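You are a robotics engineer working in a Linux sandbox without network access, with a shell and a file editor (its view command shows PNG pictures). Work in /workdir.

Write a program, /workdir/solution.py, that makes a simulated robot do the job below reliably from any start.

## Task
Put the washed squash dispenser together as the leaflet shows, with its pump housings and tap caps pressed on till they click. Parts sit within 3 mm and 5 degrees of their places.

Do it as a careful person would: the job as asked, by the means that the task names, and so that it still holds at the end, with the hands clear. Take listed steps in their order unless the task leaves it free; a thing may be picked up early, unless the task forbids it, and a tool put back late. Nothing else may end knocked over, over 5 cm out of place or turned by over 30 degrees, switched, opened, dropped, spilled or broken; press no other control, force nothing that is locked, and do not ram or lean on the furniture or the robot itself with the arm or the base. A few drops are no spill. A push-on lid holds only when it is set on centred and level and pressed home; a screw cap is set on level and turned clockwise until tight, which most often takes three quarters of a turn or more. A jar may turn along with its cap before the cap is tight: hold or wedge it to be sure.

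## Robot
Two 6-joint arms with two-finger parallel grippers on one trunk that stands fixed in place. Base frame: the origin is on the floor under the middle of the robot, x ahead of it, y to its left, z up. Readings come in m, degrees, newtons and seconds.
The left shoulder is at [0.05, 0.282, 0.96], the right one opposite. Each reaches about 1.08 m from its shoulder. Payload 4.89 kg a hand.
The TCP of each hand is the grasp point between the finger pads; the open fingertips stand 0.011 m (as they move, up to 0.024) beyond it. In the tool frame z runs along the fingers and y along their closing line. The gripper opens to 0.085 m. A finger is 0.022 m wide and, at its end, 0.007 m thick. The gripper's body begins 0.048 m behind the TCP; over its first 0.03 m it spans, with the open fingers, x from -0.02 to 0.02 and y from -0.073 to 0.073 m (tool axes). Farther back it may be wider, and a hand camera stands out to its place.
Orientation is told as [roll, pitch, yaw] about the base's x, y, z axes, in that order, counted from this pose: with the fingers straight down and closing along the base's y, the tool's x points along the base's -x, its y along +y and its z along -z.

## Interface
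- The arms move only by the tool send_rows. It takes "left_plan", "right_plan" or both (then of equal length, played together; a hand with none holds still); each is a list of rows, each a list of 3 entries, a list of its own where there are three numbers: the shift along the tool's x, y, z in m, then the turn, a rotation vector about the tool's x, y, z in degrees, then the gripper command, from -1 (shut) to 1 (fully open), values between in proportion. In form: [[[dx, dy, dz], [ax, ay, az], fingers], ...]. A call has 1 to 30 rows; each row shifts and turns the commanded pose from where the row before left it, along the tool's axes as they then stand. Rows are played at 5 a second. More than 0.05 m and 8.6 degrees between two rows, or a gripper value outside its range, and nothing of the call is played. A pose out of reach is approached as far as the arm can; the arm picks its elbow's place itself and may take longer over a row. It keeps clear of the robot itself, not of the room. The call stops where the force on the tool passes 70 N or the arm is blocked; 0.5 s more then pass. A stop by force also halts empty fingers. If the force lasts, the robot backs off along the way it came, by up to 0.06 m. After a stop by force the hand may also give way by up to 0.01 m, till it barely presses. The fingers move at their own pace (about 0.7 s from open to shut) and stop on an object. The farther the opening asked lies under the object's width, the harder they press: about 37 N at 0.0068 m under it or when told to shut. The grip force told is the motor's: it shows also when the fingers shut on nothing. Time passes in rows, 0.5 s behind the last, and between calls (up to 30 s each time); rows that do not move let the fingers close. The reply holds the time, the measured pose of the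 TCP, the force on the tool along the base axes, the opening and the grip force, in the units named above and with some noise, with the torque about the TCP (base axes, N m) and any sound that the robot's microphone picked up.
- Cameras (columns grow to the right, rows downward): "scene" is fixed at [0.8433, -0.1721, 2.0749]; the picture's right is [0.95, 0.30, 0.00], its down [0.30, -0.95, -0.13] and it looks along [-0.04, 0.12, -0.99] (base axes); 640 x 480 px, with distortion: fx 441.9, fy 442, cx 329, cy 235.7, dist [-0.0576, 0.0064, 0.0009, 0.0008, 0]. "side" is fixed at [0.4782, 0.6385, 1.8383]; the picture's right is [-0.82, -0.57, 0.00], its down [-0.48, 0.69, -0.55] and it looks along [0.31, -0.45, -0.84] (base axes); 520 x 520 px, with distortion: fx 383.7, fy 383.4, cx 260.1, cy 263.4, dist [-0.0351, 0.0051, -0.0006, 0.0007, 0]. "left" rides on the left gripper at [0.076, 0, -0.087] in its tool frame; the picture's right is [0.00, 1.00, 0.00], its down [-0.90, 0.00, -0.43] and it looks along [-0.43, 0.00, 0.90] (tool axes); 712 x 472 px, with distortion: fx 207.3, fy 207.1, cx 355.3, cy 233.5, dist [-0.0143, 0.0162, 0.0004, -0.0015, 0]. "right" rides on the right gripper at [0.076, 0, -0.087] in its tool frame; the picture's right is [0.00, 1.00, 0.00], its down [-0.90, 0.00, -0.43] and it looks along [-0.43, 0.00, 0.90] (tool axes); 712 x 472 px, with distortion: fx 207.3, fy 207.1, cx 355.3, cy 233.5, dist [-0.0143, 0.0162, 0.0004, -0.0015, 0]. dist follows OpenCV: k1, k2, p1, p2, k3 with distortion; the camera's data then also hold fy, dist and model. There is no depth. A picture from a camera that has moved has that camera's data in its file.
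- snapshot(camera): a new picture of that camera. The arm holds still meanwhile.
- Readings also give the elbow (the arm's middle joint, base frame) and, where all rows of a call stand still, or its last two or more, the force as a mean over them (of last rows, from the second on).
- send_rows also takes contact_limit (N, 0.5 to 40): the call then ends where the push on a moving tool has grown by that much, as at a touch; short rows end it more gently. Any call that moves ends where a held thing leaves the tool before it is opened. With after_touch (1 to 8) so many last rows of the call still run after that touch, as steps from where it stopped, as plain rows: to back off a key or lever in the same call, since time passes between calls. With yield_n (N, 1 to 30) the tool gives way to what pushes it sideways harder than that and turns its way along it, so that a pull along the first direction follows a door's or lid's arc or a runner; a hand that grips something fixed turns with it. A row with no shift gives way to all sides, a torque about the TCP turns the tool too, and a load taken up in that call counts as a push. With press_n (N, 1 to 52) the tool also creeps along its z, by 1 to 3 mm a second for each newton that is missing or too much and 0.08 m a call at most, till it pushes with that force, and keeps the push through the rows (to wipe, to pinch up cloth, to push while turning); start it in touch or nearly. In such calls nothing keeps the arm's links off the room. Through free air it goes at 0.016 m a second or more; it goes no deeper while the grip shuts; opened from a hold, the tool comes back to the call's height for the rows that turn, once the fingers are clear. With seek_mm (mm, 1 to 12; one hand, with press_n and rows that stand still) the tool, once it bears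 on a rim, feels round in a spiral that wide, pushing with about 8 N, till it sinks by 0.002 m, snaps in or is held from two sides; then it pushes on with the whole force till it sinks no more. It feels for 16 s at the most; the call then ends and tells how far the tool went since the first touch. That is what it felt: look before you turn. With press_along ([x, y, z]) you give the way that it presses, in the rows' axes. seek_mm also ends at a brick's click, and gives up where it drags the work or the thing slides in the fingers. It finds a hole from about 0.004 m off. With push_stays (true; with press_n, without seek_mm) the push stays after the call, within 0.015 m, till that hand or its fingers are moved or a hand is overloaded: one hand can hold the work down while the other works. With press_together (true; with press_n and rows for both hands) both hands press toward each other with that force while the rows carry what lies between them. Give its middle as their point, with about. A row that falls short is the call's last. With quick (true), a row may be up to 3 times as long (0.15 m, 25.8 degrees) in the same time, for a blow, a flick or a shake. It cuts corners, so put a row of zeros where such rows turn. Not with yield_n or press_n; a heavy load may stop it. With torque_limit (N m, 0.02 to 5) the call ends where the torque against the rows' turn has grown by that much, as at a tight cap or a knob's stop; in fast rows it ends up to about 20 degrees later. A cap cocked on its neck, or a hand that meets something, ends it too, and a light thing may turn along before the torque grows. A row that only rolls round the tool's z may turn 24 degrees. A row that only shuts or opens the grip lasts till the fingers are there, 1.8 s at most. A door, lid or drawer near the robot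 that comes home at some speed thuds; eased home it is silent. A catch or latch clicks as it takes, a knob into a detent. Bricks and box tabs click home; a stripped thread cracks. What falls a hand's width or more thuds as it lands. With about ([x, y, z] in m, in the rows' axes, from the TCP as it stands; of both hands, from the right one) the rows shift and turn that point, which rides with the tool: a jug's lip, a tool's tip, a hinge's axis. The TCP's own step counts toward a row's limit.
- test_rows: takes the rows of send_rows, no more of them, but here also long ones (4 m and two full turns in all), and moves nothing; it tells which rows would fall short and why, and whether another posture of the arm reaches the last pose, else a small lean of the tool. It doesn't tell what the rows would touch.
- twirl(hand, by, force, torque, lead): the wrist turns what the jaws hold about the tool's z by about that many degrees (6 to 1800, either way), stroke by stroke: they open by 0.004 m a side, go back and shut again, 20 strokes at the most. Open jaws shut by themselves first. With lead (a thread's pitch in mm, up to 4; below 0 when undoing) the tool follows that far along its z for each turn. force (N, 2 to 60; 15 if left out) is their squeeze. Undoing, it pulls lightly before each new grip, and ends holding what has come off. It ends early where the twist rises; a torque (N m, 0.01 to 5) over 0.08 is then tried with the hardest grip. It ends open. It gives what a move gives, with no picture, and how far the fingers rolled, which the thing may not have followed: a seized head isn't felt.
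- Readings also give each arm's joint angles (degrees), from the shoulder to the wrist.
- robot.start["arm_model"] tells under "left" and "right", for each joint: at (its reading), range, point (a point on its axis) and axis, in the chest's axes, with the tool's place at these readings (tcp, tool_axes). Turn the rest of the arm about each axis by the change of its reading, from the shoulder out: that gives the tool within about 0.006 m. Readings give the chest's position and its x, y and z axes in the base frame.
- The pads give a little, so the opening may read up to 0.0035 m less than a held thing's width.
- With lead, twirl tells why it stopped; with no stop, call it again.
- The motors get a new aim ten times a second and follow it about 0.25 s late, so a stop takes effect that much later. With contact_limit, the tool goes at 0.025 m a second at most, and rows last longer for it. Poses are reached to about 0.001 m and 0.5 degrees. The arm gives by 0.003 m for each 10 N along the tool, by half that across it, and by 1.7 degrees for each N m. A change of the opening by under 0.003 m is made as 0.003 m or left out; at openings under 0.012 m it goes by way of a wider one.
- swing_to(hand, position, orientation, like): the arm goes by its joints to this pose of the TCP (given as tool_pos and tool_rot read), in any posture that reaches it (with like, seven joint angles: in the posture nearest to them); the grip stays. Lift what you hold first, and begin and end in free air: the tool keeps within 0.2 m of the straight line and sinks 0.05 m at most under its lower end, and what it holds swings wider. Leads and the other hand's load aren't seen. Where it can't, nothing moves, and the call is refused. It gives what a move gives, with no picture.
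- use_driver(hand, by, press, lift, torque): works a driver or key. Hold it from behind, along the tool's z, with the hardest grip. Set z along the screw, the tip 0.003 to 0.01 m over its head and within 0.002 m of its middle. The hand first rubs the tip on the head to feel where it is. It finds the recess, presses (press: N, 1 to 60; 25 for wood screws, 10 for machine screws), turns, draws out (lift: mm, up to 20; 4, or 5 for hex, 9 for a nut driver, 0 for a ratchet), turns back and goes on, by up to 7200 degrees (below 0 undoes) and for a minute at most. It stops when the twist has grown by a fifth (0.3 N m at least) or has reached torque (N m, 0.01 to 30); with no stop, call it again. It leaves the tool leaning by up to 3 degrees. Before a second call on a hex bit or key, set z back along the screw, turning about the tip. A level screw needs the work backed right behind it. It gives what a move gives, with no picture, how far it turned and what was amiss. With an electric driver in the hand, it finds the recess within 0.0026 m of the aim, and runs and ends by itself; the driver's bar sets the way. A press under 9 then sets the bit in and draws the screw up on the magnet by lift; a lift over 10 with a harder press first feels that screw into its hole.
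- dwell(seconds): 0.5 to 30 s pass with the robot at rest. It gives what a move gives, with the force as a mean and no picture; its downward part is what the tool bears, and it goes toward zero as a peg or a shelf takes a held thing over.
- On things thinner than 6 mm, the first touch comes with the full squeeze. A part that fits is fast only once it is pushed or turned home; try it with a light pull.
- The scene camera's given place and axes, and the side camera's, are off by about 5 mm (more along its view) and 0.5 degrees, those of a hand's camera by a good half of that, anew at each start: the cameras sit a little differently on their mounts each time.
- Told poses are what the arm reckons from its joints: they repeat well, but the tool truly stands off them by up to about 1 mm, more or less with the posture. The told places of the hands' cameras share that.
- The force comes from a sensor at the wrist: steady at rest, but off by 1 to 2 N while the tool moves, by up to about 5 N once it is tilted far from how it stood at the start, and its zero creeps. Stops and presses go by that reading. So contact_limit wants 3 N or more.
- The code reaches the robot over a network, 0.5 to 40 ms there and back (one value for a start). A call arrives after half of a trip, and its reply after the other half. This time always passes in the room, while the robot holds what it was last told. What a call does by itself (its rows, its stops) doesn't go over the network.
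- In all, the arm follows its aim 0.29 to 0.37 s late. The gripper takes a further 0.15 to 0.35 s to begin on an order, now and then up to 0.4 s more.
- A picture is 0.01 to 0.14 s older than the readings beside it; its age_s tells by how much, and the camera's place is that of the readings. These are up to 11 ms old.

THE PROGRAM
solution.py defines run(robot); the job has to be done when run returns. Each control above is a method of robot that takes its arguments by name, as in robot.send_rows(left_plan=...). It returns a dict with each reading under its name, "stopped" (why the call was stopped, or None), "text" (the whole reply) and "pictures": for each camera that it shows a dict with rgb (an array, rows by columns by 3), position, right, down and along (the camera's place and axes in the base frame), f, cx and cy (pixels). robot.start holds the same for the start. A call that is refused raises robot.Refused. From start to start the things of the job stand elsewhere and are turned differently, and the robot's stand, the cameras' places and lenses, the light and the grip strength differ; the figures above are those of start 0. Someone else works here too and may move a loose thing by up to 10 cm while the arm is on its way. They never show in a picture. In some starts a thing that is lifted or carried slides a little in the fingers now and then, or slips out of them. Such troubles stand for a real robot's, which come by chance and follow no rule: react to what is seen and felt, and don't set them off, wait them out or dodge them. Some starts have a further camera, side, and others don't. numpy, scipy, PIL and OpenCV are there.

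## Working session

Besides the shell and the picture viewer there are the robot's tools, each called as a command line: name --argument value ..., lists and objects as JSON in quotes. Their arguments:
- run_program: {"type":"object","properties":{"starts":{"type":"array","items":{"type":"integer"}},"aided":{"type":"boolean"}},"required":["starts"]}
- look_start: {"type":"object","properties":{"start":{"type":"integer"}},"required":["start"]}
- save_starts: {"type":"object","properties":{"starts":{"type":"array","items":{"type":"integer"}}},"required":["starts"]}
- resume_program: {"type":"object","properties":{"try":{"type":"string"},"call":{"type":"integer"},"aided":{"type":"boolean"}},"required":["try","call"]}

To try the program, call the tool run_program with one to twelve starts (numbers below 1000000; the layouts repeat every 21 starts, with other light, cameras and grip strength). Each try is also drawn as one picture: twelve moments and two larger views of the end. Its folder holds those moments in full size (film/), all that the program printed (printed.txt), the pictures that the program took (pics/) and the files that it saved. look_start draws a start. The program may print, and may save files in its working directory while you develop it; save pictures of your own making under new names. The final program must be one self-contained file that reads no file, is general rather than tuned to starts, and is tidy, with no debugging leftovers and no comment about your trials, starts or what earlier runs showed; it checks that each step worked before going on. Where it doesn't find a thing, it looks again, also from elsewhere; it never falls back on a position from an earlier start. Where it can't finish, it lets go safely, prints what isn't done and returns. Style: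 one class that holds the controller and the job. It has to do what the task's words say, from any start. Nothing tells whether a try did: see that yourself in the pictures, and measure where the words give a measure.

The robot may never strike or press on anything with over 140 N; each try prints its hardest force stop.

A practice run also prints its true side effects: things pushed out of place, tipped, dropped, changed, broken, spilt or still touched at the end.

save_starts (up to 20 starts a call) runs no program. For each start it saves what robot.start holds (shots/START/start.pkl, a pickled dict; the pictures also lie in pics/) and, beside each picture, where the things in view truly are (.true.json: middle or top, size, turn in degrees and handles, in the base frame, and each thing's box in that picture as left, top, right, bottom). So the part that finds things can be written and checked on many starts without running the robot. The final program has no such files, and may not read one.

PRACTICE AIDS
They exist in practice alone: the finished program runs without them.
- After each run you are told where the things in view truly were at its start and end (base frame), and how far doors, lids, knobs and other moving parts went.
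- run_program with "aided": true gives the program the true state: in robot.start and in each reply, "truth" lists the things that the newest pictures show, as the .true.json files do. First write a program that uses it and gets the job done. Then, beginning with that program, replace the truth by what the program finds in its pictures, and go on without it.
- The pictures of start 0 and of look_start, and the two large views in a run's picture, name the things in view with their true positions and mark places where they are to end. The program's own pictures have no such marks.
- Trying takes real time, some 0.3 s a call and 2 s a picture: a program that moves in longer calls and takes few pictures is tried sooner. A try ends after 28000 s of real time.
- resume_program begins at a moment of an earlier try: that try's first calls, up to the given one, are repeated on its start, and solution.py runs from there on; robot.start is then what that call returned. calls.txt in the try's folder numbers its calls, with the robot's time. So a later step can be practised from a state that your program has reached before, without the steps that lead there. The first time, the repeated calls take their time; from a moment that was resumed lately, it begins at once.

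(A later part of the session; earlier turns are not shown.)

run_program --starts '[6,7,8,9,10,11,12,13,15,16,17,18]' --aided true

```text
start 6: the program ran to its end; ended at 1019 s after 633 calls; force stops 0; side effects: none; picture: runs/024_start6/film.png
truly, at the start (base frame, m): drip pan middle [0.658, 0.015, 0.751], turned -93.0 degrees; drip grid middle [0.644, 0.251, 0.755], turned -81.0 degrees; bowl seal middle [0.688, 0.499, 0.745], turned 7.0 degrees; pump bush middle [0.595, 0.094, 0.747], turned 178.0 degrees; impeller middle [0.821, -0.262, 0.746], turned -170.0 degrees; spray tube middle [0.677, -0.418, 0.777], turned -98.0 degrees; dispenser bowl middle [0.858, 0.276, 0.808], turned 169.0 degrees; tap piston middle [0.746, -0.356, 0.762], turned -65.0 degrees; bowl lid middle [0.907, 0.479, 0.755], turned 111.0 degrees; bowl seal middle [1.043, 0.28, 0.745], turned 145.0 degrees; pump bush middle [0.63, -0.12, 0.747], turned -35.0 degrees; impeller middle [0.675, -0.286, 0.746], turned 155.0 degrees; spray tube middle [0.67, -0.468, 0.777], turned -98.0 degrees; dispenser bowl middle [0.981, -0.216, 0.808], turned -93.0 degrees; tap piston middle [0.628, -0.245, 0.762], turned -165.0 degrees; bowl lid middle [0.976, -0.39, 0.755], turned 174.0 degrees
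truly, at the end (base frame, m): drip pan middle [0.767, 0.001, 0.763], turned -90.0 degrees; drip grid middle [0.768, -0.001, 0.771], turned 91.0 degrees; bowl seal middle [0.901, 0.063, 0.88], turned -24.0 degrees; impeller middle [0.9, -0.064, 0.911], turned -161.0 degrees; spray tube middle [0.9, -0.063, 0.958], turned -78.0 degrees; dispenser bowl middle [0.856, 0.064, 0.942], turned -91.0 degrees; tap piston middle [0.773, 0.064, 0.909], turned -37.0 degrees; bowl lid middle [0.881, 0.063, 1.018], turned 89.0 degrees; bowl seal middle [0.901, -0.063, 0.88], turned 128.0 degrees; impeller middle [0.9, 0.063, 0.911], turned 155.0 degrees; spray tube middle [0.9, 0.063, 0.958], turned -38.0 degrees; dispenser bowl middle [0.856, -0.063, 0.942], turned -90.0 degrees; tap piston middle [0.773, -0.064, 0.909], turned -154.0 degrees; bowl lid middle [0.88, -0.064, 1.018], turned -90.0 degrees; pump housing middle [0.9, 0.063, 0.92], turned -99.0 degrees; tap cap middle [0.773, 0.065, 0.928], turned 121.0 degrees
pan grid2 seal seal ? bush bush impe impe hous hous tube tube bowl bowl pist pist cap cap lid lid3 1267s

start 7: the program ran to its end; ended at 1326 s after 713 calls; force stops 0; side effects: none; picture: runs/024_start7/film.png
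truly, at the start (base frame, m): drip pan middle [0.636, 0.003, 0.751], turned -91.0 degrees; drip grid middle [0.637, 0.325, 0.755], turned -87.0 degrees; bowl seal middle [0.799, 0.487, 0.745], turned 171.0 degrees; pump bush middle [0.619, -0.175, 0.747], turned 80.0 degrees; impeller middle [0.692, -0.215, 0.746], turned -52.0 degrees; spray tube middle [0.67, -0.411, 0.777], turned -100.0 degrees; dispenser bowl middle [0.94, 0.245, 0.808], turned -93.0 degrees; tap piston middle [0.598, -0.339, 0.762], turned 144.0 degrees; bowl lid middle [0.967, 0.443, 0.755], turned 125.0 degrees; bowl seal middle [0.731, 0.381, 0.745], turned -12.0 degrees; pump bush middle [0.762, -0.361, 0.747], turned -31.0 degrees; impeller middle [0.775, -0.436, 0.746], turned 4.0 degrees; spray tube middle [0.661, -0.46, 0.777], turned -100.0 degrees; dispenser bowl middle [0.897, -0.251, 0.808], turned -88.0 degrees; tap piston middle [0.757, -0.488, 0.762], turned -49.0 degrees; bowl lid middle [0.891, -0.425, 0.755], turned -165.0 degrees
truly, at the end (base frame, m): drip pan middle [0.767, 0.0, 0.763], turned -90.0 degrees; drip grid middle [0.767, -0.001, 0.771], turned 90.0 degrees; bowl seal middle [0.9, 0.063, 0.89], turned 131.0 degrees; pump bush middle [0.619, -0.175, 0.747], turned 80.0 degrees; impeller middle [0.692, -0.215, 0.746], turned -52.0 degrees; spray tube middle [0.67, -0.411, 0.777], turned -100.0 degrees; dispenser bowl middle [0.94, 0.245, 0.808], turned -93.0 degrees; tap piston middle [0.598, -0.339, 0.762], turned 144.0 degrees; bowl lid middle [0.967, 0.443, 0.755], turned 125.0 degrees; bowl seal middle [0.9, 0.063, 0.88], turned -28.0 degrees; pump bush middle [0.762, -0.361, 0.747], turned -31.0 degrees; impeller middle [0.775, -0.436, 0.746], turned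 4.0 degrees; spray tube middle [0.661, -0.46, 0.777], turned -100.0 degrees; dispenser bowl middle [0.897, -0.251, 0.808], turned -88.0 degrees; tap piston middle [0.757, -0.488, 0.762], turned -49.0 degrees; bowl lid middle [0.891, -0.425, 0.755], turned -165.0 degrees
trying again: the bowl seal isn't home
trying again: the bowl seal isn't home
trying again: no bowl seal is to be seen
trying again: no bowl seal is to be seen
trying again: no bowl seal is to be seen
trying again: no bowl seal is to be seen
trying again: no bowl seal is to be seen
trying again: no bowl seal is to be seen
stopped: the bowl seal couldn't be fitted; not done: bowl seal, bowl seal, pump bush, pump bush, impeller, impeller, pump housing, pump housing, spray tube, spray tube, dispenser bowl, dispenser bowl, tap piston, tap piston, tap cap, tap cap, bowl lid, bowl lid
pan grid2 seal ? ? seal ? ? 1435s

start 8: the program ran to its end; ended at 1253 s after 804 calls; force stops 0; side effects: none; picture: runs/024_start8/film.png
truly, at the start (base frame, m): drip pan middle [0.668, 0.044, 0.751], turned -85.0 degrees; drip grid middle [0.651, 0.348, 0.755], turned -84.0 degrees; bowl seal middle [0.771, 0.537, 0.745], turned 5.0 degrees; pump bush middle [0.77, -0.301, 0.747], turned 177.0 degrees; impeller middle [0.656, -0.256, 0.746], turned 7.0 degrees; spray tube middle [0.652, -0.345, 0.777], turned -89.0 degrees; dispenser bowl middle [0.921, 0.289, 0.808], turned -84.0 degrees; tap piston middle [0.632, -0.159, 0.762], turned -34.0 degrees; bowl lid middle [0.93, 0.518, 0.755], turned 27.0 degrees; bowl seal middle [0.755, 0.37, 0.745], turned -91.0 degrees; pump bush middle [0.707, -0.45, 0.747], turned -117.0 degrees; impeller middle [1.038, -0.322, 0.746], turned -52.0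 degrees; spray tube middle [0.654, -0.395, 0.777], turned -89.0 degrees; dispenser bowl middle [0.914, -0.174, 0.808], turned -97.0 degrees; tap piston middle [0.846, -0.281, 0.762], turned 38.0 degrees; bowl lid middle [0.831, -0.419, 0.755], turned 70.0 degrees
truly, at the end (base frame, m): drip pan middle [0.768, 0.05, 0.763], turned -90.0 degrees; drip grid middle [0.767, 0.05, 0.771], turned 89.0 degrees; bowl seal middle [0.901, -0.013, 0.88], turned -34.0 degrees; pump bush middle [0.9, -0.013, 0.912], turned -163.0 degrees; impeller middle [0.9, -0.013, 0.911], turned 16.0 degrees; spray tube middle [0.9, -0.013, 0.958], turned -59.0 degrees; dispenser bowl middle [0.856, 0.113, 0.942], turned -90.0 degrees; tap piston middle [0.773, -0.013, 0.909], turned -24.0 degrees; bowl lid middle [0.88, 0.114, 1.018], turned -90.0 degrees; bowl seal middle [0.901, 0.112, 0.88], turned -114.0 degrees; pump bush middle [0.9, 0.113, 0.912], turned 2.0 degrees; impeller middle [0.9, 0.112, 0.911], turned -22.0 degrees; spray tube middle [0.9, 0.113, 0.958], turned -48.0 degrees; dispenser bowl middle [0.856, -0.013, 0.942], turned -90.0 degrees; tap piston middle [0.773, 0.112, 0.909], turned 68.0 degrees; bowl lid middle [0.88, -0.014, 1.018], turned -90.0 degrees
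pan grid seal seal ? bush bush impe impe hous hous tube tube bowl bowl pist pist cap cap lid lid 1760s

start 9: the program ran to its end; ended at 2003 s after 1213 calls; force stops 0; side effects: none; picture: runs/024_start9/film.png
truly, at the start (base frame, m): drip pan middle [0.66, 0.045, 0.751], turned -99.0 degrees; drip grid middle [0.624, 0.307, 0.755], turned 81.0 degrees; bowl seal middle [0.844, 0.496, 0.745], turned -161.0 degrees; pump bush middle [0.618, -0.093, 0.747], turned 56.0 degrees; impeller middle [0.676, -0.139, 0.746], turned 102.0 degrees; spray tube middle [0.628, -0.387, 0.777], turned -84.0 degrees; dispenser bowl middle [0.892, 0.23, 0.808], turned -97.0 degrees; tap piston middle [0.721, -0.559, 0.762], turned 96.0 degrees; bowl lid middle [0.933, 0.386, 0.755], turned -89.0 degrees; bowl seal middle [0.75, 0.442, 0.745], turned -119.0 degrees; pump bush middle [0.657, -0.308, 0.747], turned 116.0 degrees; impeller middle [0.723, -0.469, 0.746], turned 47.0 degrees; spray tube middle [0.633, -0.436, 0.777], turned -84.0 degrees; dispenser bowl middle [0.864, -0.22, 0.808], turned -84.0 degrees; tap piston middle [0.666, -0.269, 0.762], turned -123.0 degrees; bowl lid middle [0.943, -0.433, 0.755], turned -108.0 degrees
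truly, at the end (base frame, m): drip pan middle [0.767, 0.0, 0.763], turned -90.0 degrees; drip grid middle [0.768, 0.0, 0.771], turned -90.0 degrees; bowl seal middle [0.901, -0.063, 0.88], turned 155.0 degrees; pump bush middle [0.9, -0.063, 0.912], turned 68.0 degrees; impeller middle [0.9, -0.062, 0.911], turned 114.0 degrees; spray tube middle [0.9, -0.063, 0.958], turned -54.0 degrees; dispenser bowl middle [0.856, 0.064, 0.942], turned -90.0 degrees; tap piston middle [0.774, 0.064, 0.909], turned 147.0 degrees; bowl lid middle [0.881, 0.065, 1.018], turned -90.0 degrees; bowl seal middle [0.901, 0.063, 0.88], turned -144.0 degrees; impeller middle [0.9, 0.064, 0.911], turned 147.0 degrees; spray tube middle [0.9, 0.063, 0.958], turned -44.0 degrees; dispenser bowl middle [0.856, -0.063, 0.942], turned -91.0 degrees; tap piston middle [0.773, -0.062, 0.909], turned -114.0 degrees; bowl lid middle [0.943, -0.433, 0.755], turned -108.0 degrees; pump housing middle [0.9, 0.063, 0.92], turned -157.0 degrees
trying again: the drip grid doesn't go in
trying again: the pump housing doesn't go in
trying again: the bowl lid slipped out of the fingers
trying again: there is no clear way for the arm
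trying again: there is no clear way for the arm
trying again: there is no clear way for the arm
trying again: there is no clear way for the arm
trying again: there is no clear way for the arm
trying again: there is no clear way for the arm
trying again: there is no clear way for the arm
trying again: there is no clear way for the arm
stopped: the bowl lid couldn't be fitted; not done: bowl lid
pan grid3 grid2 grid seal seal bush bush impe impe hous hous12! hous12! hous tube tube bowl bowl pist pist cap cap lid 2504s

start 10: the program ran to its end; ended at 1698 s after 914 calls; force stops 0; side effects: none; picture: runs/024_start10/film.png
truly, at the start (base frame, m): drip pan middle [0.665, -0.018, 0.751], turned -90.0 degrees; drip grid middle [0.658, 0.305, 0.755], turned -90.0 degrees; bowl seal middle [0.731, 0.479, 0.745], turned 141.0 degrees; pump bush middle [0.841, -0.452, 0.747], turned -61.0 degrees; impeller middle [0.667, -0.203, 0.746], turned -107.0 degrees; spray tube middle [0.653, -0.375, 0.777], turned -87.0 degrees; dispenser bowl middle [0.943, 0.257, 0.808], turned -96.0 degrees; tap piston middle [0.63, -0.479, 0.762], turned -145.0 degrees; bowl lid middle [0.939, 0.437, 0.755], turned -173.0 degrees; bowl seal middle [0.786, 0.281, 0.745], turned -180.0 degrees; pump bush middle [0.781, -0.533, 0.747], turned 164.0 degrees; impeller middle [0.72, -0.386, 0.746], turned -107.0 degrees; spray tube middle [0.656, -0.425, 0.777], turned -87.0 degrees; dispenser bowl middle [0.884, -0.255, 0.808], turned -93.0 degrees; tap piston middle [0.702, -0.451, 0.762], turned 77.0 degrees; bowl lid middle [0.977, -0.458, 0.755], turned 66.0 degrees
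truly, at the end (base frame, m): drip pan middle [0.768, 0.0, 0.763], turned -90.0 degrees; drip grid middle [0.769, -0.001, 0.771], turned 90.0 degrees; bowl seal middle [0.9, -0.063, 0.88], turned 85.0 degrees; impeller middle [0.9, -0.063, 0.911], turned -106.0 degrees; spray tube middle [0.9, -0.063, 0.958], turned -66.0 degrees; dispenser bowl middle [0.943, 0.257, 0.808], turned -96.0 degrees; tap piston middle [0.63, -0.479, 0.762], turned -145.0 degrees; bowl lid middle [0.939, 0.437, 0.755], turned -173.0 degrees; bowl seal middle [0.9, 0.063, 0.88], turned 157.0 degrees; impeller middle [0.9, 0.062, 0.911], turned 125.0 degrees; spray tube middle [0.673, -0.403, 0.751], turned -72.0 degrees; dispenser bowl middle [0.884, -0.255, 0.808], turned -93.0 degrees; tap piston middle [0.702, -0.451, 0.762], turned 77.0 degrees; bowl lid middle [0.977, -0.458, 0.755], turned 66.0 degrees; pump housing middle [0.9, 0.063, 0.92], turned -16.0 degrees; tap cap middle [0.693, 0.142, 0.756], turned -94.0 degrees
trying again: the bowl seal slipped out of the fingers
trying again: the spray tube slipped out of the fingers
trying again: no hand gets the spray tube to its place
trying again: the spray tube isn't where it was
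trying again: the spray tube isn't where it was
trying again: the spray tube isn't where it was
trying again: the spray tube isn't where it was
trying again: the spray tube isn't where it was
trying again: the spray tube isn't where it was
stopped: the spray tube couldn't be fitted; not done: spray tube, dispenser bowl, dispenser bowl, tap piston, tap piston, tap cap, tap cap, bowl lid, bowl lid
pan3 grid seal seal5 bush bush impe impe hous hous tube 1688s

start 11: the program ran to its end; ended at 1431 s after 817 calls; force stops 0; side effects: none; picture: runs/024_start11/film.png
truly, at the start (base frame, m): drip pan middle [0.65, -0.039, 0.751], turned 108.0 degrees; drip grid middle [0.648, 0.282, 0.755], turned -86.0 degrees; bowl seal middle [0.828, 0.533, 0.745], turned 150.0 degrees; pump bush middle [0.746, -0.541, 0.747], turned -18.0 degrees; impeller middle [0.728, -0.204, 0.746], turned 151.0 degrees; spray tube middle [0.641, -0.307, 0.777], turned -89.0 degrees; dispenser bowl middle [0.87, 0.231, 0.808], turned -90.0 degrees; tap piston middle [0.772, -0.343, 0.762], turned -143.0 degrees; bowl lid middle [0.986, 0.438, 0.755], turned 165.0 degrees; bowl seal middle [0.661, 0.451, 0.745], turned 128.0 degrees; pump bush middle [0.835, -0.348, 0.747], turned -146.0 degrees; impeller middle [0.771, -0.395, 0.746], turned -56.0 degrees; spray tube middle [0.642, -0.357, 0.777], turned -89.0 degrees; dispenser bowl middle [0.993, -0.242, 0.808], turned -92.0 degrees; tap piston middle [0.737, -0.458, 0.762], turned 77.0 degrees; bowl lid middle [0.982, -0.451, 0.755], turned -141.0 degrees
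truly, at the end (base frame, m): drip pan middle [0.768, 0.0, 0.763], turned -90.0 degrees; drip grid middle [0.769, -0.001, 0.771], turned 90.0 degrees; bowl seal middle [0.9, -0.063, 0.88], turned 115.0 degrees; pump bush middle [0.9, 0.063, 0.912], turned 117.0 degrees; impeller middle [0.728, -0.204, 0.746], turned 151.0 degrees; spray tube middle [0.641, -0.307, 0.777], turned -89.0 degrees; dispenser bowl middle [0.87, 0.231, 0.808], turned -90.0 degrees; tap piston middle [0.772, -0.343, 0.762], turned -143.0 degrees; bowl lid middle [0.986, 0.438, 0.755], turned 165.0 degrees; bowl seal middle [0.9, 0.063, 0.88], turned 113.0 degrees; pump bush middle [0.9, -0.063, 0.912], turned -141.0 degrees; impeller middle [0.771, -0.395, 0.746], turned -56.0 degrees; spray tube middle [0.642, -0.357, 0.777], turned -89.0 degrees; dispenser bowl middle [0.993, -0.242, 0.808], turned -92.0 degrees; tap piston middle [0.737, -0.458, 0.762], turned 77.0 degrees; bowl lid middle [0.982, -0.451, 0.755], turned -141.0 degrees
trying again: the fingers missed the bowl seal
trying again: the pump bush isn't home
trying again: the pump bush doesn't go in
trying again: no hand gets the pump bush to its place
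trying again: no hand gets the pump bush to its place
trying again: no hand gets the pump bush to its place
trying again: no hand gets the pump bush to its place
trying again: no hand gets the pump bush to its place
trying again: no hand gets the pump bush to its place
trying again: no hand gets the pump bush to its place
trying again: no hand gets the pump bush to its place
stopped: the pump bush couldn't be fitted; not done: pump bush, impeller, impeller, pump housing, pump housing, spray tube, spray tube, dispenser bowl, dispenser bowl, tap piston, tap piston, tap cap, tap cap, bowl lid, bowl lid
pan grid seal seal bush ? ? bush12! bush12! bush 1594s

start 12: the program ran to its end; ended at 1180 s after 703 calls; force stops 0; side effects: none; picture: runs/024_start12/film.png
truly, at the start (base frame, m): drip pan middle [0.653, 0.017, 0.751], turned -85.0 degrees; drip grid middle [0.625, 0.32, 0.755], turned 96.0 degrees; bowl seal middle [0.682, 0.518, 0.745], turned -24.0 degrees; pump bush middle [0.826, -0.407, 0.747], turned -60.0 degrees; impeller middle [0.783, -0.348, 0.746], turned 162.0 degrees; spray tube middle [0.633, -0.378, 0.777], turned -88.0 degrees; dispenser bowl middle [0.924, 0.249, 0.808], turned -102.0 degrees; tap piston middle [0.707, -0.481, 0.762], turned 16.0 degrees; bowl lid middle [0.914, 0.477, 0.755], turned -166.0 degrees; bowl seal middle [0.721, 0.376, 0.745], turned -149.0 degrees; pump bush middle [0.771, -0.232, 0.747], turned 149.0 degrees; impeller middle [0.756, -0.548, 0.746], turned 124.0 degrees; spray tube middle [0.635, -0.428, 0.777], turned -88.0 degrees; dispenser bowl middle [0.989, -0.231, 0.808], turned 97.0 degrees; tap piston middle [0.638, -0.264, 0.762], turned 119.0 degrees; bowl lid middle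 [0.953, -0.461, 0.755], turned -108.0 degrees
truly, at the end (base frame, m): drip pan middle [0.767, 0.0, 0.763], turned -90.0 degrees; drip grid middle [0.768, 0.0, 0.771], turned -90.0 degrees; bowl seal middle [0.901, -0.063, 0.88], turned -65.0 degrees; impeller middle [0.9, -0.062, 0.911], turned -179.0 degrees; spray tube middle [0.9, -0.063, 0.958], turned -69.0 degrees; dispenser bowl middle [0.855, 0.063, 0.942], turned -90.0 degrees; tap piston middle [0.773, 0.064, 0.909], turned 55.0 degrees; bowl lid middle [0.88, 0.063, 1.018], turned 90.0 degrees; bowl seal middle [0.901, 0.063, 0.88], turned -173.0 degrees; impeller middle [0.9, 0.063, 0.911], turned -165.0 degrees; spray tube middle [0.9, 0.063, 0.958], turned -48.0 degrees; dispenser bowl middle [0.856, -0.063, 0.942], turned -90.0 degrees; tap piston middle [0.774, -0.064, 0.909], turned 129.0 degrees; bowl lid middle [0.881, -0.064, 1.018], turned -90.0 degrees; pump housing middle [0.9, 0.063, 0.92], turned 104.0 degrees; tap cap middle [0.773, 0.064, 0.928], turned 173.0 degrees
pan grid seal seal bush bush ? impe impe hous hous tube tube bowl bowl pist pist cap cap lid lid 1537s

start 13: the program ran to its end; ended at 1450 s after 734 calls; force stops 0; side effects: none; picture: runs/024_start13/film.png
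truly, at the start (base frame, m): drip pan middle [0.677, 0.061, 0.751], turned -94.0 degrees; drip grid middle [0.645, 0.516, 0.755], turned -78.0 degrees; bowl seal middle [0.746, 0.463, 0.745], turned -96.0 degrees; pump bush middle [0.655, -0.152, 0.747], turned 164.0 degrees; impeller middle [0.713, -0.213, 0.746], turned -153.0 degrees; spray tube middle [0.641, -0.333, 0.777], turned -92.0 degrees; dispenser bowl middle [0.889, 0.297, 0.808], turned 69.0 degrees; tap piston middle [0.677, -0.282, 0.762], turned -159.0 degrees; bowl lid middle [0.9, 0.513, 0.755], turned -97.0 degrees; bowl seal middle [0.75, 0.598, 0.745], turned -12.0 degrees; pump bush middle [0.864, -0.332, 0.747], turned 43.0 degrees; impeller middle [0.669, -0.467, 0.746], turned 31.0 degrees; spray tube middle [0.64, -0.383, 0.777], turned -92.0 degrees; dispenser bowl middle [0.874, -0.205, 0.808], turned -92.0 degrees; tap piston middle [0.635, -0.09, 0.762], turned 110.0 degrees; bowl lid middle [1.01, -0.449, 0.755], turned 55.0 degrees
truly, at the end (base frame, m): drip pan middle [0.768, 0.05, 0.763], turned 90.0 degrees; drip grid middle [0.767, 0.05, 0.771], turned 90.0 degrees; bowl seal middle [0.9, 0.113, 0.88], turned -115.0 degrees; pump bush middle [0.655, -0.152, 0.747], turned 164.0 degrees; impeller middle [0.713, -0.213, 0.746], turned -153.0 degrees; spray tube middle [0.641, -0.333, 0.777], turned -92.0 degrees; dispenser bowl middle [0.889, 0.297, 0.808], turned 69.0 degrees; tap piston middle [0.677, -0.282, 0.762], turned -159.0 degrees; bowl lid middle [0.9, 0.513, 0.755], turned -97.0 degrees; bowl seal middle [0.9, 0.112, 0.89], turned -48.0 degrees; pump bush middle [0.864, -0.332, 0.747], turned 43.0 degrees; impeller middle [0.669, -0.467, 0.746], turned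 31.0 degrees; spray tube middle [0.64, -0.383, 0.777], turned -92.0 degrees; dispenser bowl middle [0.874, -0.205, 0.808], turned -92.0 degrees; tap piston middle [0.635, -0.09, 0.762], turned 110.0 degrees; bowl lid middle [1.01, -0.449, 0.755], turned 55.0 degrees
trying again: the bowl seal isn't home
trying again: the bowl seal isn't home
trying again: no bowl seal is to be seen
trying again: no bowl seal is to be seen
trying again: no bowl seal is to be seen
trying again: no bowl seal is to be seen
trying again: no bowl seal is to be seen
trying again: no bowl seal is to be seen
stopped: the bowl seal couldn't be fitted; not done: bowl seal, bowl seal, pump bush, pump bush, impeller, impeller, pump housing, pump housing, spray tube, spray tube, dispenser bowl, dispenser bowl, tap piston, tap piston, tap cap, tap cap, bowl lid, bowl lid
pan grid4 seal ? ? seal ? ? 1524s

start 15: the program ran to its end; ended at 1617 s after 861 calls; force stops 0; side effects: none; picture: runs/024_start15/film.png
truly, at the start (base frame, m): drip pan middle [0.663, 0.003, 0.751], turned 96.0 degrees; drip grid middle [0.631, 0.333, 0.755], turned -87.0 degrees; bowl seal middle [0.738, 0.516, 0.745], turned -130.0 degrees; pump bush middle [0.742, -0.257, 0.747], turned -100.0 degrees; impeller middle [0.822, -0.412, 0.746], turned 96.0 degrees; spray tube middle [0.668, -0.388, 0.777], turned -96.0 degrees; dispenser bowl middle [0.906, 0.228, 0.808], turned -95.0 degrees; tap piston middle [0.596, -0.035, 0.762], turned 106.0 degrees; bowl lid middle [0.97, 0.408, 0.755], turned -166.0 degrees; bowl seal middle [0.786, 0.356, 0.745], turned 59.0 degrees; pump bush middle [0.697, -0.135, 0.747], turned 170.0 degrees; impeller middle [0.817, -0.294, 0.746], turned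 -114.0 degrees; spray tube middle [0.663, -0.438, 0.777], turned -96.0 degrees; dispenser bowl middle [0.971, -0.228, 0.808], turned -90.0 degrees; tap piston middle [0.695, -0.319, 0.762], turned -33.0 degrees; bowl lid middle [1.049, -0.423, 0.755], turned -62.0 degrees
truly, at the end (base frame, m): drip pan middle [0.767, -0.001, 0.763], turned 90.0 degrees; drip grid middle [0.767, -0.001, 0.771], turned 90.0 degrees; bowl seal middle [0.9, -0.063, 0.88], turned -174.0 degrees; impeller middle [0.9, 0.063, 0.911], turned 135.0 degrees; spray tube middle [0.9, -0.063, 0.958], turned -76.0 degrees; dispenser bowl middle [0.906, 0.228, 0.808], turned -95.0 degrees; tap piston middle [0.596, -0.035, 0.762], turned 106.0 degrees; bowl lid middle [0.97, 0.408, 0.755], turned -166.0 degrees; bowl seal middle [0.9, 0.063, 0.88], turned 37.0 degrees; pump bush middle [0.9, -0.063, 0.912], turned -179.0 degrees; impeller middle [0.9, -0.064, 0.911], turned -93.0 degrees; spray tube middle [0.771, -0.311, 0.746], turned -46.0 degrees; dispenser bowl middle [0.971, -0.228, 0.808], turned -90.0 degrees; tap piston middle [0.695, -0.319, 0.762], turned -33.0 degrees; bowl lid middle [1.049, -0.423, 0.755], turned -62.0 degrees; pump housing middle [0.9, 0.063, 0.92], turned -48.0 degrees
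trying again: the spray tube slipped out of the fingers
trying again: the spray tube isn't where it was
trying again: the spray tube isn't where it was
trying again: the spray tube isn't where it was
trying again: the spray tube isn't where it was
trying again: the spray tube isn't where it was
trying again: no spray tube is to be seen
trying again: the spray tube isn't where it was
stopped: the spray tube couldn't be fitted; not done: spray tube, dispenser bowl, dispenser bowl, tap piston, tap piston, tap cap, tap cap, bowl lid, bowl lid
pan grid seal seal bush bush impe impe hous hous tube 1614s

start 16: the program ran to its end; ended at 1099 s after 639 calls; force stops 0; side effects: none; picture: runs/024_start16/film.png
truly, at the start (base frame, m): drip pan middle [0.653, -0.058, 0.751], turned -86.0 degrees; drip grid middle [0.641, 0.242, 0.755], turned -96.0 degrees; bowl seal middle [0.779, 0.433, 0.745], turned -83.0 degrees; pump bush middle [0.672, -0.3, 0.747], turned -33.0 degrees; impeller middle [0.757, -0.479, 0.746], turned -153.0 degrees; spray tube middle [0.666, -0.444, 0.777], turned -91.0 degrees; dispenser bowl middle [0.893, 0.17, 0.808], turned -95.0 degrees; tap piston middle [0.646, -0.545, 0.762], turned 46.0 degrees; bowl lid middle [0.91, 0.35, 0.755], turned 12.0 degrees; bowl seal middle [0.739, 0.321, 0.745], turned -70.0 degrees; pump bush middle [0.834, -0.333, 0.747], turned -75.0 degrees; impeller middle [0.739, -0.362, 0.746], turned 145.0 degrees; spray tube middle [0.665, -0.494, 0.777], turned -91.0 degrees; dispenser bowl middle [0.992, -0.313, 0.808], turned 64.0 degrees; tap piston middle [0.607, -0.296, 0.762], turned -6.0 degrees; bowl lid middle [0.989, -0.535, 0.755], turned -117.0 degrees
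truly, at the end (base frame, m): drip pan middle [0.767, -0.05, 0.763], turned -90.0 degrees; drip grid middle [0.768, -0.05, 0.771], turned 90.0 degrees; bowl seal middle [0.9, -0.113, 0.88], turned -121.0 degrees; spray tube middle [0.9, -0.113, 0.958], turned -72.0 degrees; dispenser bowl middle [0.856, 0.012, 0.942], turned -90.0 degrees; tap piston middle [0.773, 0.012, 0.909], turned 96.0 degrees; bowl lid middle [0.881, 0.013, 1.018], turned 89.0 degrees; bowl seal middle [0.901, 0.013, 0.88], turned -94.0 degrees; spray tube middle [0.9, 0.013, 0.958], turned -41.0 degrees; dispenser bowl middle [0.854, -0.113, 0.942], turned -90.0 degrees; tap piston middle [0.771, -0.113, 0.909], turned 4.0 degrees; bowl lid middle [0.879, -0.113, 1.018], turned -90.0 degrees; pump housing middle [0.9, 0.013, 0.92], turned -96.0 degrees; tap cap middle [0.773, 0.013, 0.928], turned -96.0 degrees; pump housing middle [0.9, -0.113, 0.92], turned 10.0 degrees; tap cap middle [0.772, -0.113, 0.928], turned 119.0 degrees
trying again: the bowl lid isn't where it was
pan grid seal seal bush bush impe impe hous hous tube tube bowl bowl pist pist cap cap lid lid 1281s

start 17: the program ran to its end; ended at 1133 s after 657 calls; force stops 0; side effects: none; picture: runs/024_start17/film.png
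truly, at the start (base frame, m): drip pan middle [0.665, 0.002, 0.751], turned -89.0 degrees; drip grid middle [0.656, 0.33, 0.755], turned -87.0 degrees; bowl seal middle [0.703, 0.509, 0.745], turned 170.0 degrees; pump bush middle [0.605, 0.098, 0.747], turned -122.0 degrees; impeller middle [0.726, -0.3, 0.746], turned 121.0 degrees; spray tube middle [0.675, -0.374, 0.777], turned -113.0 degrees; dispenser bowl middle [0.895, 0.254, 0.808], turned -94.0 degrees; tap piston middle [0.758, -0.204, 0.762], turned 3.0 degrees; bowl lid middle [0.896, 0.448, 0.755], turned -178.0 degrees; bowl seal middle [0.77, 0.387, 0.745], turned -36.0 degrees; pump bush middle [0.604, -0.034, 0.747], turned 49.0 degrees; impeller middle [0.751, -0.491, 0.746], turned -173.0 degrees; spray tube middle [0.656, -0.42, 0.777], turned -113.0 degrees; dispenser bowl middle [0.909, -0.225, 0.808], turned -84.0 degrees; tap piston middle [0.878, -0.404, 0.762], turned 104.0 degrees; bowl lid middle [1.012, -0.417, 0.755], turned -29.0 degrees
truly, at the end (base frame, m): drip pan middle [0.769, -0.001, 0.763], turned -90.0 degrees; drip grid middle [0.769, 0.0, 0.771], turned 90.0 degrees; bowl seal middle [0.901, -0.063, 0.88], turned 126.0 degrees; pump bush middle [0.9, 0.062, 0.912], turned -131.0 degrees; impeller middle [0.9, 0.062, 0.911], turned 61.0 degrees; spray tube middle [0.9, -0.063, 0.958], turned -83.0 degrees; dispenser bowl middle [0.856, 0.063, 0.942], turned -89.0 degrees; tap piston middle [0.773, -0.063, 0.909], turned 13.0 degrees; bowl lid middle [0.881, -0.063, 1.018], turned 90.0 degrees; bowl seal middle [0.901, 0.063, 0.88], turned -55.0 degrees; pump bush middle [0.9, -0.064, 0.912], turned 48.0 degrees; impeller middle [0.9, -0.063, 0.911], turned -133.0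 degrees; spray tube middle [0.9, 0.062, 0.958], turned -63.0 degrees; dispenser bowl middle [0.855, -0.063, 0.942], turned -90.0 degrees; tap piston middle [0.773, 0.062, 0.909], turned 145.0 degrees; bowl lid middle [0.881, 0.063, 1.018], turned -89.0 degrees
trying again: something is in the way to the drip pan
trying again: no hand gets the pump bush to its place
pan grid seal seal bush bush impe impe hous hous tube tube bowl bowl pist pist cap cap lid lid 1308s

start 18: the program ran to its end; ended at 156 s after 77 calls; force stops 0; side effects: sd pan is still touched; picture: runs/024_start18/film.png
truly, at the start (base frame, m): drip pan middle [0.658, -0.067, 0.751], turned -76.0 degrees; drip grid middle [0.633, 0.242, 0.755], turned -91.0 degrees; bowl seal middle [0.758, 0.461, 0.745], turned -6.0 degrees; pump bush middle [0.713, -0.217, 0.747], turned -9.0 degrees; impeller middle [0.737, -0.32, 0.746], turned -124.0 degrees; spray tube middle [0.643, -0.454, 0.777], turned -78.0 degrees; dispenser bowl middle [0.926, 0.179, 0.808], turned -97.0 degrees; tap piston middle [0.715, -0.436, 0.762], turned 107.0 degrees; bowl lid middle [0.892, 0.375, 0.755], turned -16.0 degrees; bowl seal middle [0.764, 0.351, 0.745], turned 179.0 degrees; pump bush middle [0.637, -0.388, 0.747], turned -40.0 degrees; impeller middle [0.636, -0.281, 0.746], turned -131.0 degrees; spray tube middle [0.654, -0.503, 0.777], turned -78.0 degrees; dispenser bowl middle [0.972, -0.301, 0.808], turned -70.0 degrees; tap piston middle [0.73, -0.401, 0.762], turned -165.0 degrees; bowl lid middle [0.932, -0.493, 0.755], turned -115.0 degrees
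truly, at the end (base frame, m): drip pan middle [0.428, 0.403, 0.992], turned 90.0 degrees; drip grid middle [0.633, 0.242, 0.755], turned -91.0 degrees; bowl seal middle [0.758, 0.461, 0.745], turned -6.0 degrees; pump bush middle [0.713, -0.217, 0.747], turned -9.0 degrees; impeller middle [0.737, -0.32, 0.746], turned -124.0 degrees; spray tube middle [0.643, -0.454, 0.777], turned -78.0 degrees; dispenser bowl middle [0.926, 0.179, 0.808], turned -97.0 degrees; tap piston middle [0.715, -0.436, 0.762], turned 107.0 degrees; bowl lid middle [0.892, 0.375, 0.755], turned -16.0 degrees; bowl seal middle [0.764, 0.351, 0.745], turned 179.0 degrees; pump bush middle [0.637, -0.388, 0.747], turned -40.0 degrees; impeller middle [0.636, -0.281, 0.746], turned -131.0 degrees; spray tube middle [0.654, -0.503, 0.777], turned -78.0 degrees; dispenser bowl middle [0.972, -0.301, 0.808], turned -70.0 degrees; tap piston middle [0.73, -0.401, 0.762], turned -165.0 degrees; bowl lid middle [0.932, -0.493, 0.755], turned -115.0 degrees
trying again: the drip pan doesn't go in
trying again: there is no room for the drip pan
trying again: there is no room for the drip pan
trying again: there is no room for the drip pan
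trying again: there is no room for the drip pan
trying again: there is no room for the drip pan
trying again: there is no room for the drip pan
trying again: there is no room for the drip pan
stopped: the drip pan couldn't be fitted; not done: drip pan, drip grid, bowl seal, bowl seal, pump bush, pump bush, impeller, impeller, pump housing, pump housing, spray tube, spray tube, dispenser bowl, dispenser bowl, tap piston, tap piston, tap cap, tap cap, bowl lid, bowl lid
pan pan2 218s
```

```bash
cd /workdir; grep -h "placed" runs/024*/notes.txt | awk '{print $2,$3,$4}' | sort | uniq -c; for s in 6 7 13 11 12; do echo "-- $s"; grep -B2 "placed.*False" runs/024_start$s/notes.txt | grep -v "^--" | cut -c1-230 | head -9; done
```

```text
     11 bowl lid True
     10 bowl seal False
     18 bowl seal True
     12 dispenser bowl True
     11 drip grid True
     11 drip pan True
     16 impeller True truth-est
      3 pump bush False
     17 pump bush True
     16 pump housing True
     14 spray tube True
     12 tap cap True
     12 tap piston True
-- 6
   look 30 
   look 31  |0.47 [ 0.2 -0.8 3.3] [0.4 0.1 0. ] |0.49 [ 0.2 -0.8 4.3] [0.4 0.2 0. ] |0.46 [ 0.5 -0.1 20.5] [0.4 0. 0. ]
   placed bowl seal False truth-est [-1.  1. -1.] tilt 0 yaw 0
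-- 7
   look 24 
   look 25  |0.46 [-0.5 0.2 3.7] [0.2 0.2 0. ] |0.50 [-0.6 0. 5.2] [0. 0.2 0. ] |0.45 [ 0. 0.1 22.2] [-0.4 -0.3 0. ]
   placed bowl seal False truth-est [-1. -1.  1.] tilt 0 yaw 0
   look 26 
   look 27  |0.50 [-0.3 0.2 3.4] [0.2 0.2 0. ] |0.51 [-0.6 0.1 5.1] [0.2 0.2 0. ] |0.46 [-0. 0.2 21.9] [-0.2 -0.4 0. ]
   placed bowl seal False truth-est [-1. -1.  1.] tilt 0 yaw 0
   look 56 
   look 57  |0.59 [ 0.1 0.2 11.2] [-0.1 0.3 -0. ] |0.59 [-0. 0.2 11.6] [0.2 0.4 0. ] |0.59 [-0.2 0.2 12.1] [0.4 0.5 0. ]
   placed bowl seal False truth-est [-0. -1. 10.] tilt 0 yaw 0
-- 13
   look 24 
   look 25  |0.49 [-0.2 0.1 3.2] [0.1 0.1 0. ] |0.51 [-0.4 -0. 4.7] [0.1 0.2 0. ] |0.49 [ 0.2 0.2 21.7] [ 0.5 -0.1 -0. ]
   placed bowl seal False truth-est [-1. -0.  0.] tilt 0 yaw 0
   look 26 
   look 27  |0.48 [ 0. -0. 3.1] [ 0.1 -0.1 -0. ] |0.51 [-0.2 -0.1 4.4] [ 0.2 -0.1 -0. ] |0.46 [ 0.5 0.1 21.8] [0.2 0.1 0. ]
   placed bowl seal False truth-est [-1. -0.  0.] tilt 0 yaw 0
   look 56 
   look 57  |0.56 [ 0.5 0.1 10.1] [-0.1 0.2 -0. ] |0.57 [ 0.3 0.1 10.6] [0.1 0.3 0. ] |0.56 [ 0.2 0.2 11.1] [0.4 0.4 0. ]
   placed bowl seal False truth-est [-0. -1. -0.] tilt 0 yaw 0
-- 11
   look 61 
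   look 62  |0.56 [0.1 0.3 0. ] [-0.1 -0.2 0. ] |0.54 [-0.3 0.7 2.9] [-0.1 -0.2 0. ] |0.64 [-2.1 2.6 12.2] [-0.3 -0.3 0. ]
   placed pump bush False truth-est [-0. -0. -1.] tilt 0 yaw 0
   look 63 
   look 64  |0.54 [ 0.1 0.4 -0.1] [-0.1 -0.1 0. ] |0.59 [-0.3 0.7 2.5] [-0.1 -0.2 0. ] |0.65 [-2.3 2.7 12.2] [-0.4 -0.3 0. ]
   placed pump bush False truth-est [-0. -0. -1.] tilt 0 yaw 0
-- 12
   look 42 
   look 43  |0.49 [-0.3 0.3 0.2] [-0.1 -0.2 0. ] |0.60 [-0.6 0.3 1.8] [-0.1 -0.2 0. ] |0.62 [-1.1 0.3 4.3] [-0. -0.2 0. ]
   placed pump bush False truth-est [-1.  0.  0.] tilt 0 yaw 0
```

```bash
cd /workdir && grep -A30 "^== #.*drip pan" runs/024_start18/notes.txt | cut -c1-170 | head -40; echo; grep -B12 -A4 "PRINT.*slipped" runs/024_start{9,10,15}/notes.txt | cut -d- -f2- | cut -c1-190 | grep -v "fit approach\|look [0-9]* $"
```

```text
== #21 t=58 drip pan left cost 2.4 lean 40 w3 from [624.6  31.4 775.7] roll 141 to [758.5  53.6 792.5] roll 163  0.0s
   look 8 
   fit approach 0.87/78 d [-0.6 -0.1 -0.9] [ 0. -0. 0.2]
== #24 t=79 drip pan left cost 2.0 lean 40 w3 from [623.6  31.  774.7] roll 141 to [758.5  53.6 792.5] roll 163  0.0s
   grip 2.9 35.2N
   look 9 truth-est [1. 1. 1.] tilt 0 yaw 0
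   fit measure_load 0.89/62 d [ 0.9 0.1 -0.6] [0.3 0.1 0.3]
   look 10 truth-est [1. 1. 1.] tilt 0 yaw 0
   fit measure_load 0.56/39 d [-0.8 0. -0.4] [ 0.1 -0.2 0.9]
   look 11 truth-est [2. 1. 1.] tilt 0 yaw -0
   fit measure_load 0.45/32 d [ 0. 0. -0.2] [ 0.1 -0.2 0.2]
   fit line_up 0.88/21 d [-0. -0.3 -0.5] [ 0. -0. 0.2]
   lower #40 touch [-0.3  0.1  4.5] F [0.5 1.2 1.5]
   press feel_in True 1 steps [-0.8  0.3  4.2] F [-0.5  1.1  3.4]
   press press_home False 1 steps [-1.3  0.9  3.4] F [-2.   0.3  5.4]
   look 12 truth-est [2. 1. 1.] tilt 0 yaw -1
   fit measure_load 0.59/41 d [ 0. 0. -0.2] [ 0.1 -0.2 0.1]
   look 13 truth-est [2. 0. 1.] tilt 0 yaw -1
   fit measure_load 0.48/34 d [ 0.1 0. -0.1] [ 0. -0.1 0.1]
   fit line_up 0.91/21 d [-0. -0.2 0.1] [-0. 0. -0.1]
   lower #52 touch [-0.1 -0.4  4.7] F [ 0.2 -0.6  1.8]
   press feel_in False 1 steps [-0.3 -0.4  4.5] F [-0.7 -0.3  4.5]
   lower #56 touch [-0.8  0.   4.3] F [-0.9 -0.3  0.6]
   press press_home False 2 steps [-1.4  0.   3.2] F [-4.6  0.2  5.8]
PRINT trying again: the drip pan doesn't go in
PRINT trying again: there is no room for the drip pan
PRINT trying again: there is no room for the drip pan
PRINT trying again: there is no room for the drip pan
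PRINT trying again: there is no room for the drip pan
PRINT trying again: there is no room for the drip pan
PRINT trying again: there is no room for the drip pan
PRINT trying again: there is no room for the drip pan
PRINT stopped: the drip pan couldn't be fitted; not done: drip pan, drip grid, bowl seal, bowl seal, pump bush, pump bush, impeller, impeller, pump housing, pump housing,

   press press_home True 6 steps [ 1.7  0.1 -1.6] F [-11.5  -0.8  15.1]
   look 143  |0.81 [ 1.2 0.8 -1.3] [-0.1 0.4 -0. ] |0.82 [ 1.1 0.8 -0.9] [-0.1 0.5 -0. ] |0.82 [ 1. 0.8 -0.3] [-0.1 0.5 -0. ]
   placed tap cap True 
== #1007 t=1552 bowl lid left cost 1.8 lean 40 w60 from [934.6 391.9 776.2] roll -69 to [ 879.4   69.8 1043.3] roll -96  0.0s
== #1010 t=1564 bowl lid left cost 1.2 lean 40 w60 from [933.6 392.1 776.5] roll -69 to [ 879.4   69.8 1043.3] roll -96  0.0s
   grip 60.0 39.4N
   look 145 truth-est [-0.  0.  0.] tilt 0 yaw -0
   fit measure_load 1.00/48 d [-0. 0.2 -0.1] [-0.2 0.1 0.1]
   TEXT #1016 ['heard: thud', 'stopped in row 10 (left hand): the held thing left the tool; the commanded pose is now the measured one']
runs/024_start9/notes.txt:PRINT trying again: the bowl lid slipped out of the fingers
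   find bowl lid 0.94@942,-433,162 0.92@875,235,0
   find rack 0.82@632,-408,10
== #1036 t=1613 bowl lid left cost 1.4 lean 40 w60 from [875.3 241.3 776.2] roll -80 to [ 878.9   70.2 1043.2] roll -95  0.0s
-
   TEXT #144 ['stopped in row 2 (left hand): the held thing left the tool; the commanded pose is now the measured one']
   look 25  |0.55 [ 0.1 -0.1 1. ] [ 0.1 -0.2 -0. ] |0.55 [-0. -0.1 2. ] [ 0. -0.1 -0. ] |0.43 [ 0.6 -0.6 20.6] [0.1 0.4 0. ]
   placed bowl seal True truth-est [-0.  0. -1.] tilt 0 yaw 0
== #151 t=255 bowl seal left cost 5.4 lean 40 w6 from [705.7 487.7 771.4] roll 146 to [886.6 -39.8 935.8] roll 150  0.1s
== #153 t=260 bowl seal left cost 5.4 lean 40 w6 from [705.9 488.1 770.9] roll 146 to [886.6 -39.8 935.8] roll 150  0.1s
   grip 5.7 36.2N
   look 27 truth-est [-4. -5.  0.] tilt 0 yaw 0
   fit measure_load 1.00/51 d [-5.6 0.3 -0.3] [0.2 0.2 0. ]
   TEXT #159 ['stopped in row 6 (left hand): the held thing left the tool; the commanded pose is now the measured one']
runs/024_start10/notes.txt:PRINT trying again: the bowl seal slipped out of the fingers
   find dispenser bowl 0.76@930,-257,-3 0.65@988,252,-6
   find bowl lid 0.93@940,436,98 0.88@977,-457,156
   find pump housing 0.66@742,-193,0 0.65@774,198,0
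   find spray tube 0.52@657,-424,0 0.50@654,-374,0
-
   lower #523 touch [-0.5 -0.3  0.6] F [0.6 0.4 1.1]
   look 83  |1.00 [ 0.4 0.1 -1.2] [ 0.2 -0.1 -0. ] |1.00 [ 0.5 0.1 -0.9] [ 0.1 -0.3 -0. ] |0.31 [-0.1 0.1 19.6] [0.2 1.4 0. ]
   placed spray tube True truth-est [-0.  0. -0.] tilt 0 yaw 0
== #530 t=850 spray tube right cost 2.4 lean 40 w12 from [ 650.6 -416.4  797. ] roll -139 to [891.8  65.  980.9] roll -149  0.1s
== #532 t=855 spray tube right cost 2.3 lean 40 w12 from [ 649.8 -417.2  797. ] roll -139 to [891.8  65.  980.9] roll -149  0.1s
   grip 12.2 37.9N
   look 85 truth-est [-0. -0. -1.] tilt 0 yaw 0
   fit measure_load 0.86/18 d [ 0.4 -0. 0. ] [-0. 0.1 -0. ]
   TEXT #538 ['stopped in row 5 (right hand): the held thing left the tool; the commanded pose is now the measured one']
runs/024_start10/notes.txt:PRINT trying again: the spray tube slipped out of the fingers
   find dispenser bowl 0.73@988,252,-6 0.70@931,-257,-3
   find bowl lid 0.95@978,-458,156 0.94@939,436,97
   find spray tube 0.15@885,267,-0
   find rack 0.72@655,-399,-0
-
   lower #442 touch [ 0.3 -0.3 -0.6] F [0.7 0.1 1.4]
   look 73  |0.94 [ 0.3 0.4 -0.8] [ 0.1 -0.3 -0. ] |0.94 [ 0.4 0.4 -0.1] [ 0.1 -0.5 -0. ] |0.32 [ 0.1 0.3 12.5] [-0.1 -0.1 0. ]
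   placed spray tube True truth-est [-0.  0.  0.] tilt 0 yaw 0
== #449 t=736 spray tube right cost 2.6 lean 40 w12 from [ 657.9 -428.6  795.4] roll -128 to [891.6  65.  979.8] roll -149  0.1s
== #451 t=741 spray tube right cost 2.4 lean 40 w12 from [ 658.  -429.7  795.4] roll -128 to [891.6  65.  979.8] roll -149  0.1s
   grip 11.6 43.9N
   look 75 truth-est [-0. -0. -0.] tilt 0 yaw 0
   fit measure_load 1.00/18 d [ 0.7 -0. 0. ] [-0. 0.1 -0. ]
   TEXT #457 ['heard: thud', 'stopped in row 8 (right hand): the held thing left the tool; the commanded pose is now the measured one']
runs/024_start15/notes.txt:PRINT trying again: the spray tube slipped out of the fingers
   find dispenser bowl 0.67@1018,-228,-0 0.66@952,225,-5
   find bowl lid 0.95@1050,-422,28 0.85@972,409,105
   find spray tube 0.10@695,-318,0
   find rack 0.82@669,-409,170
```

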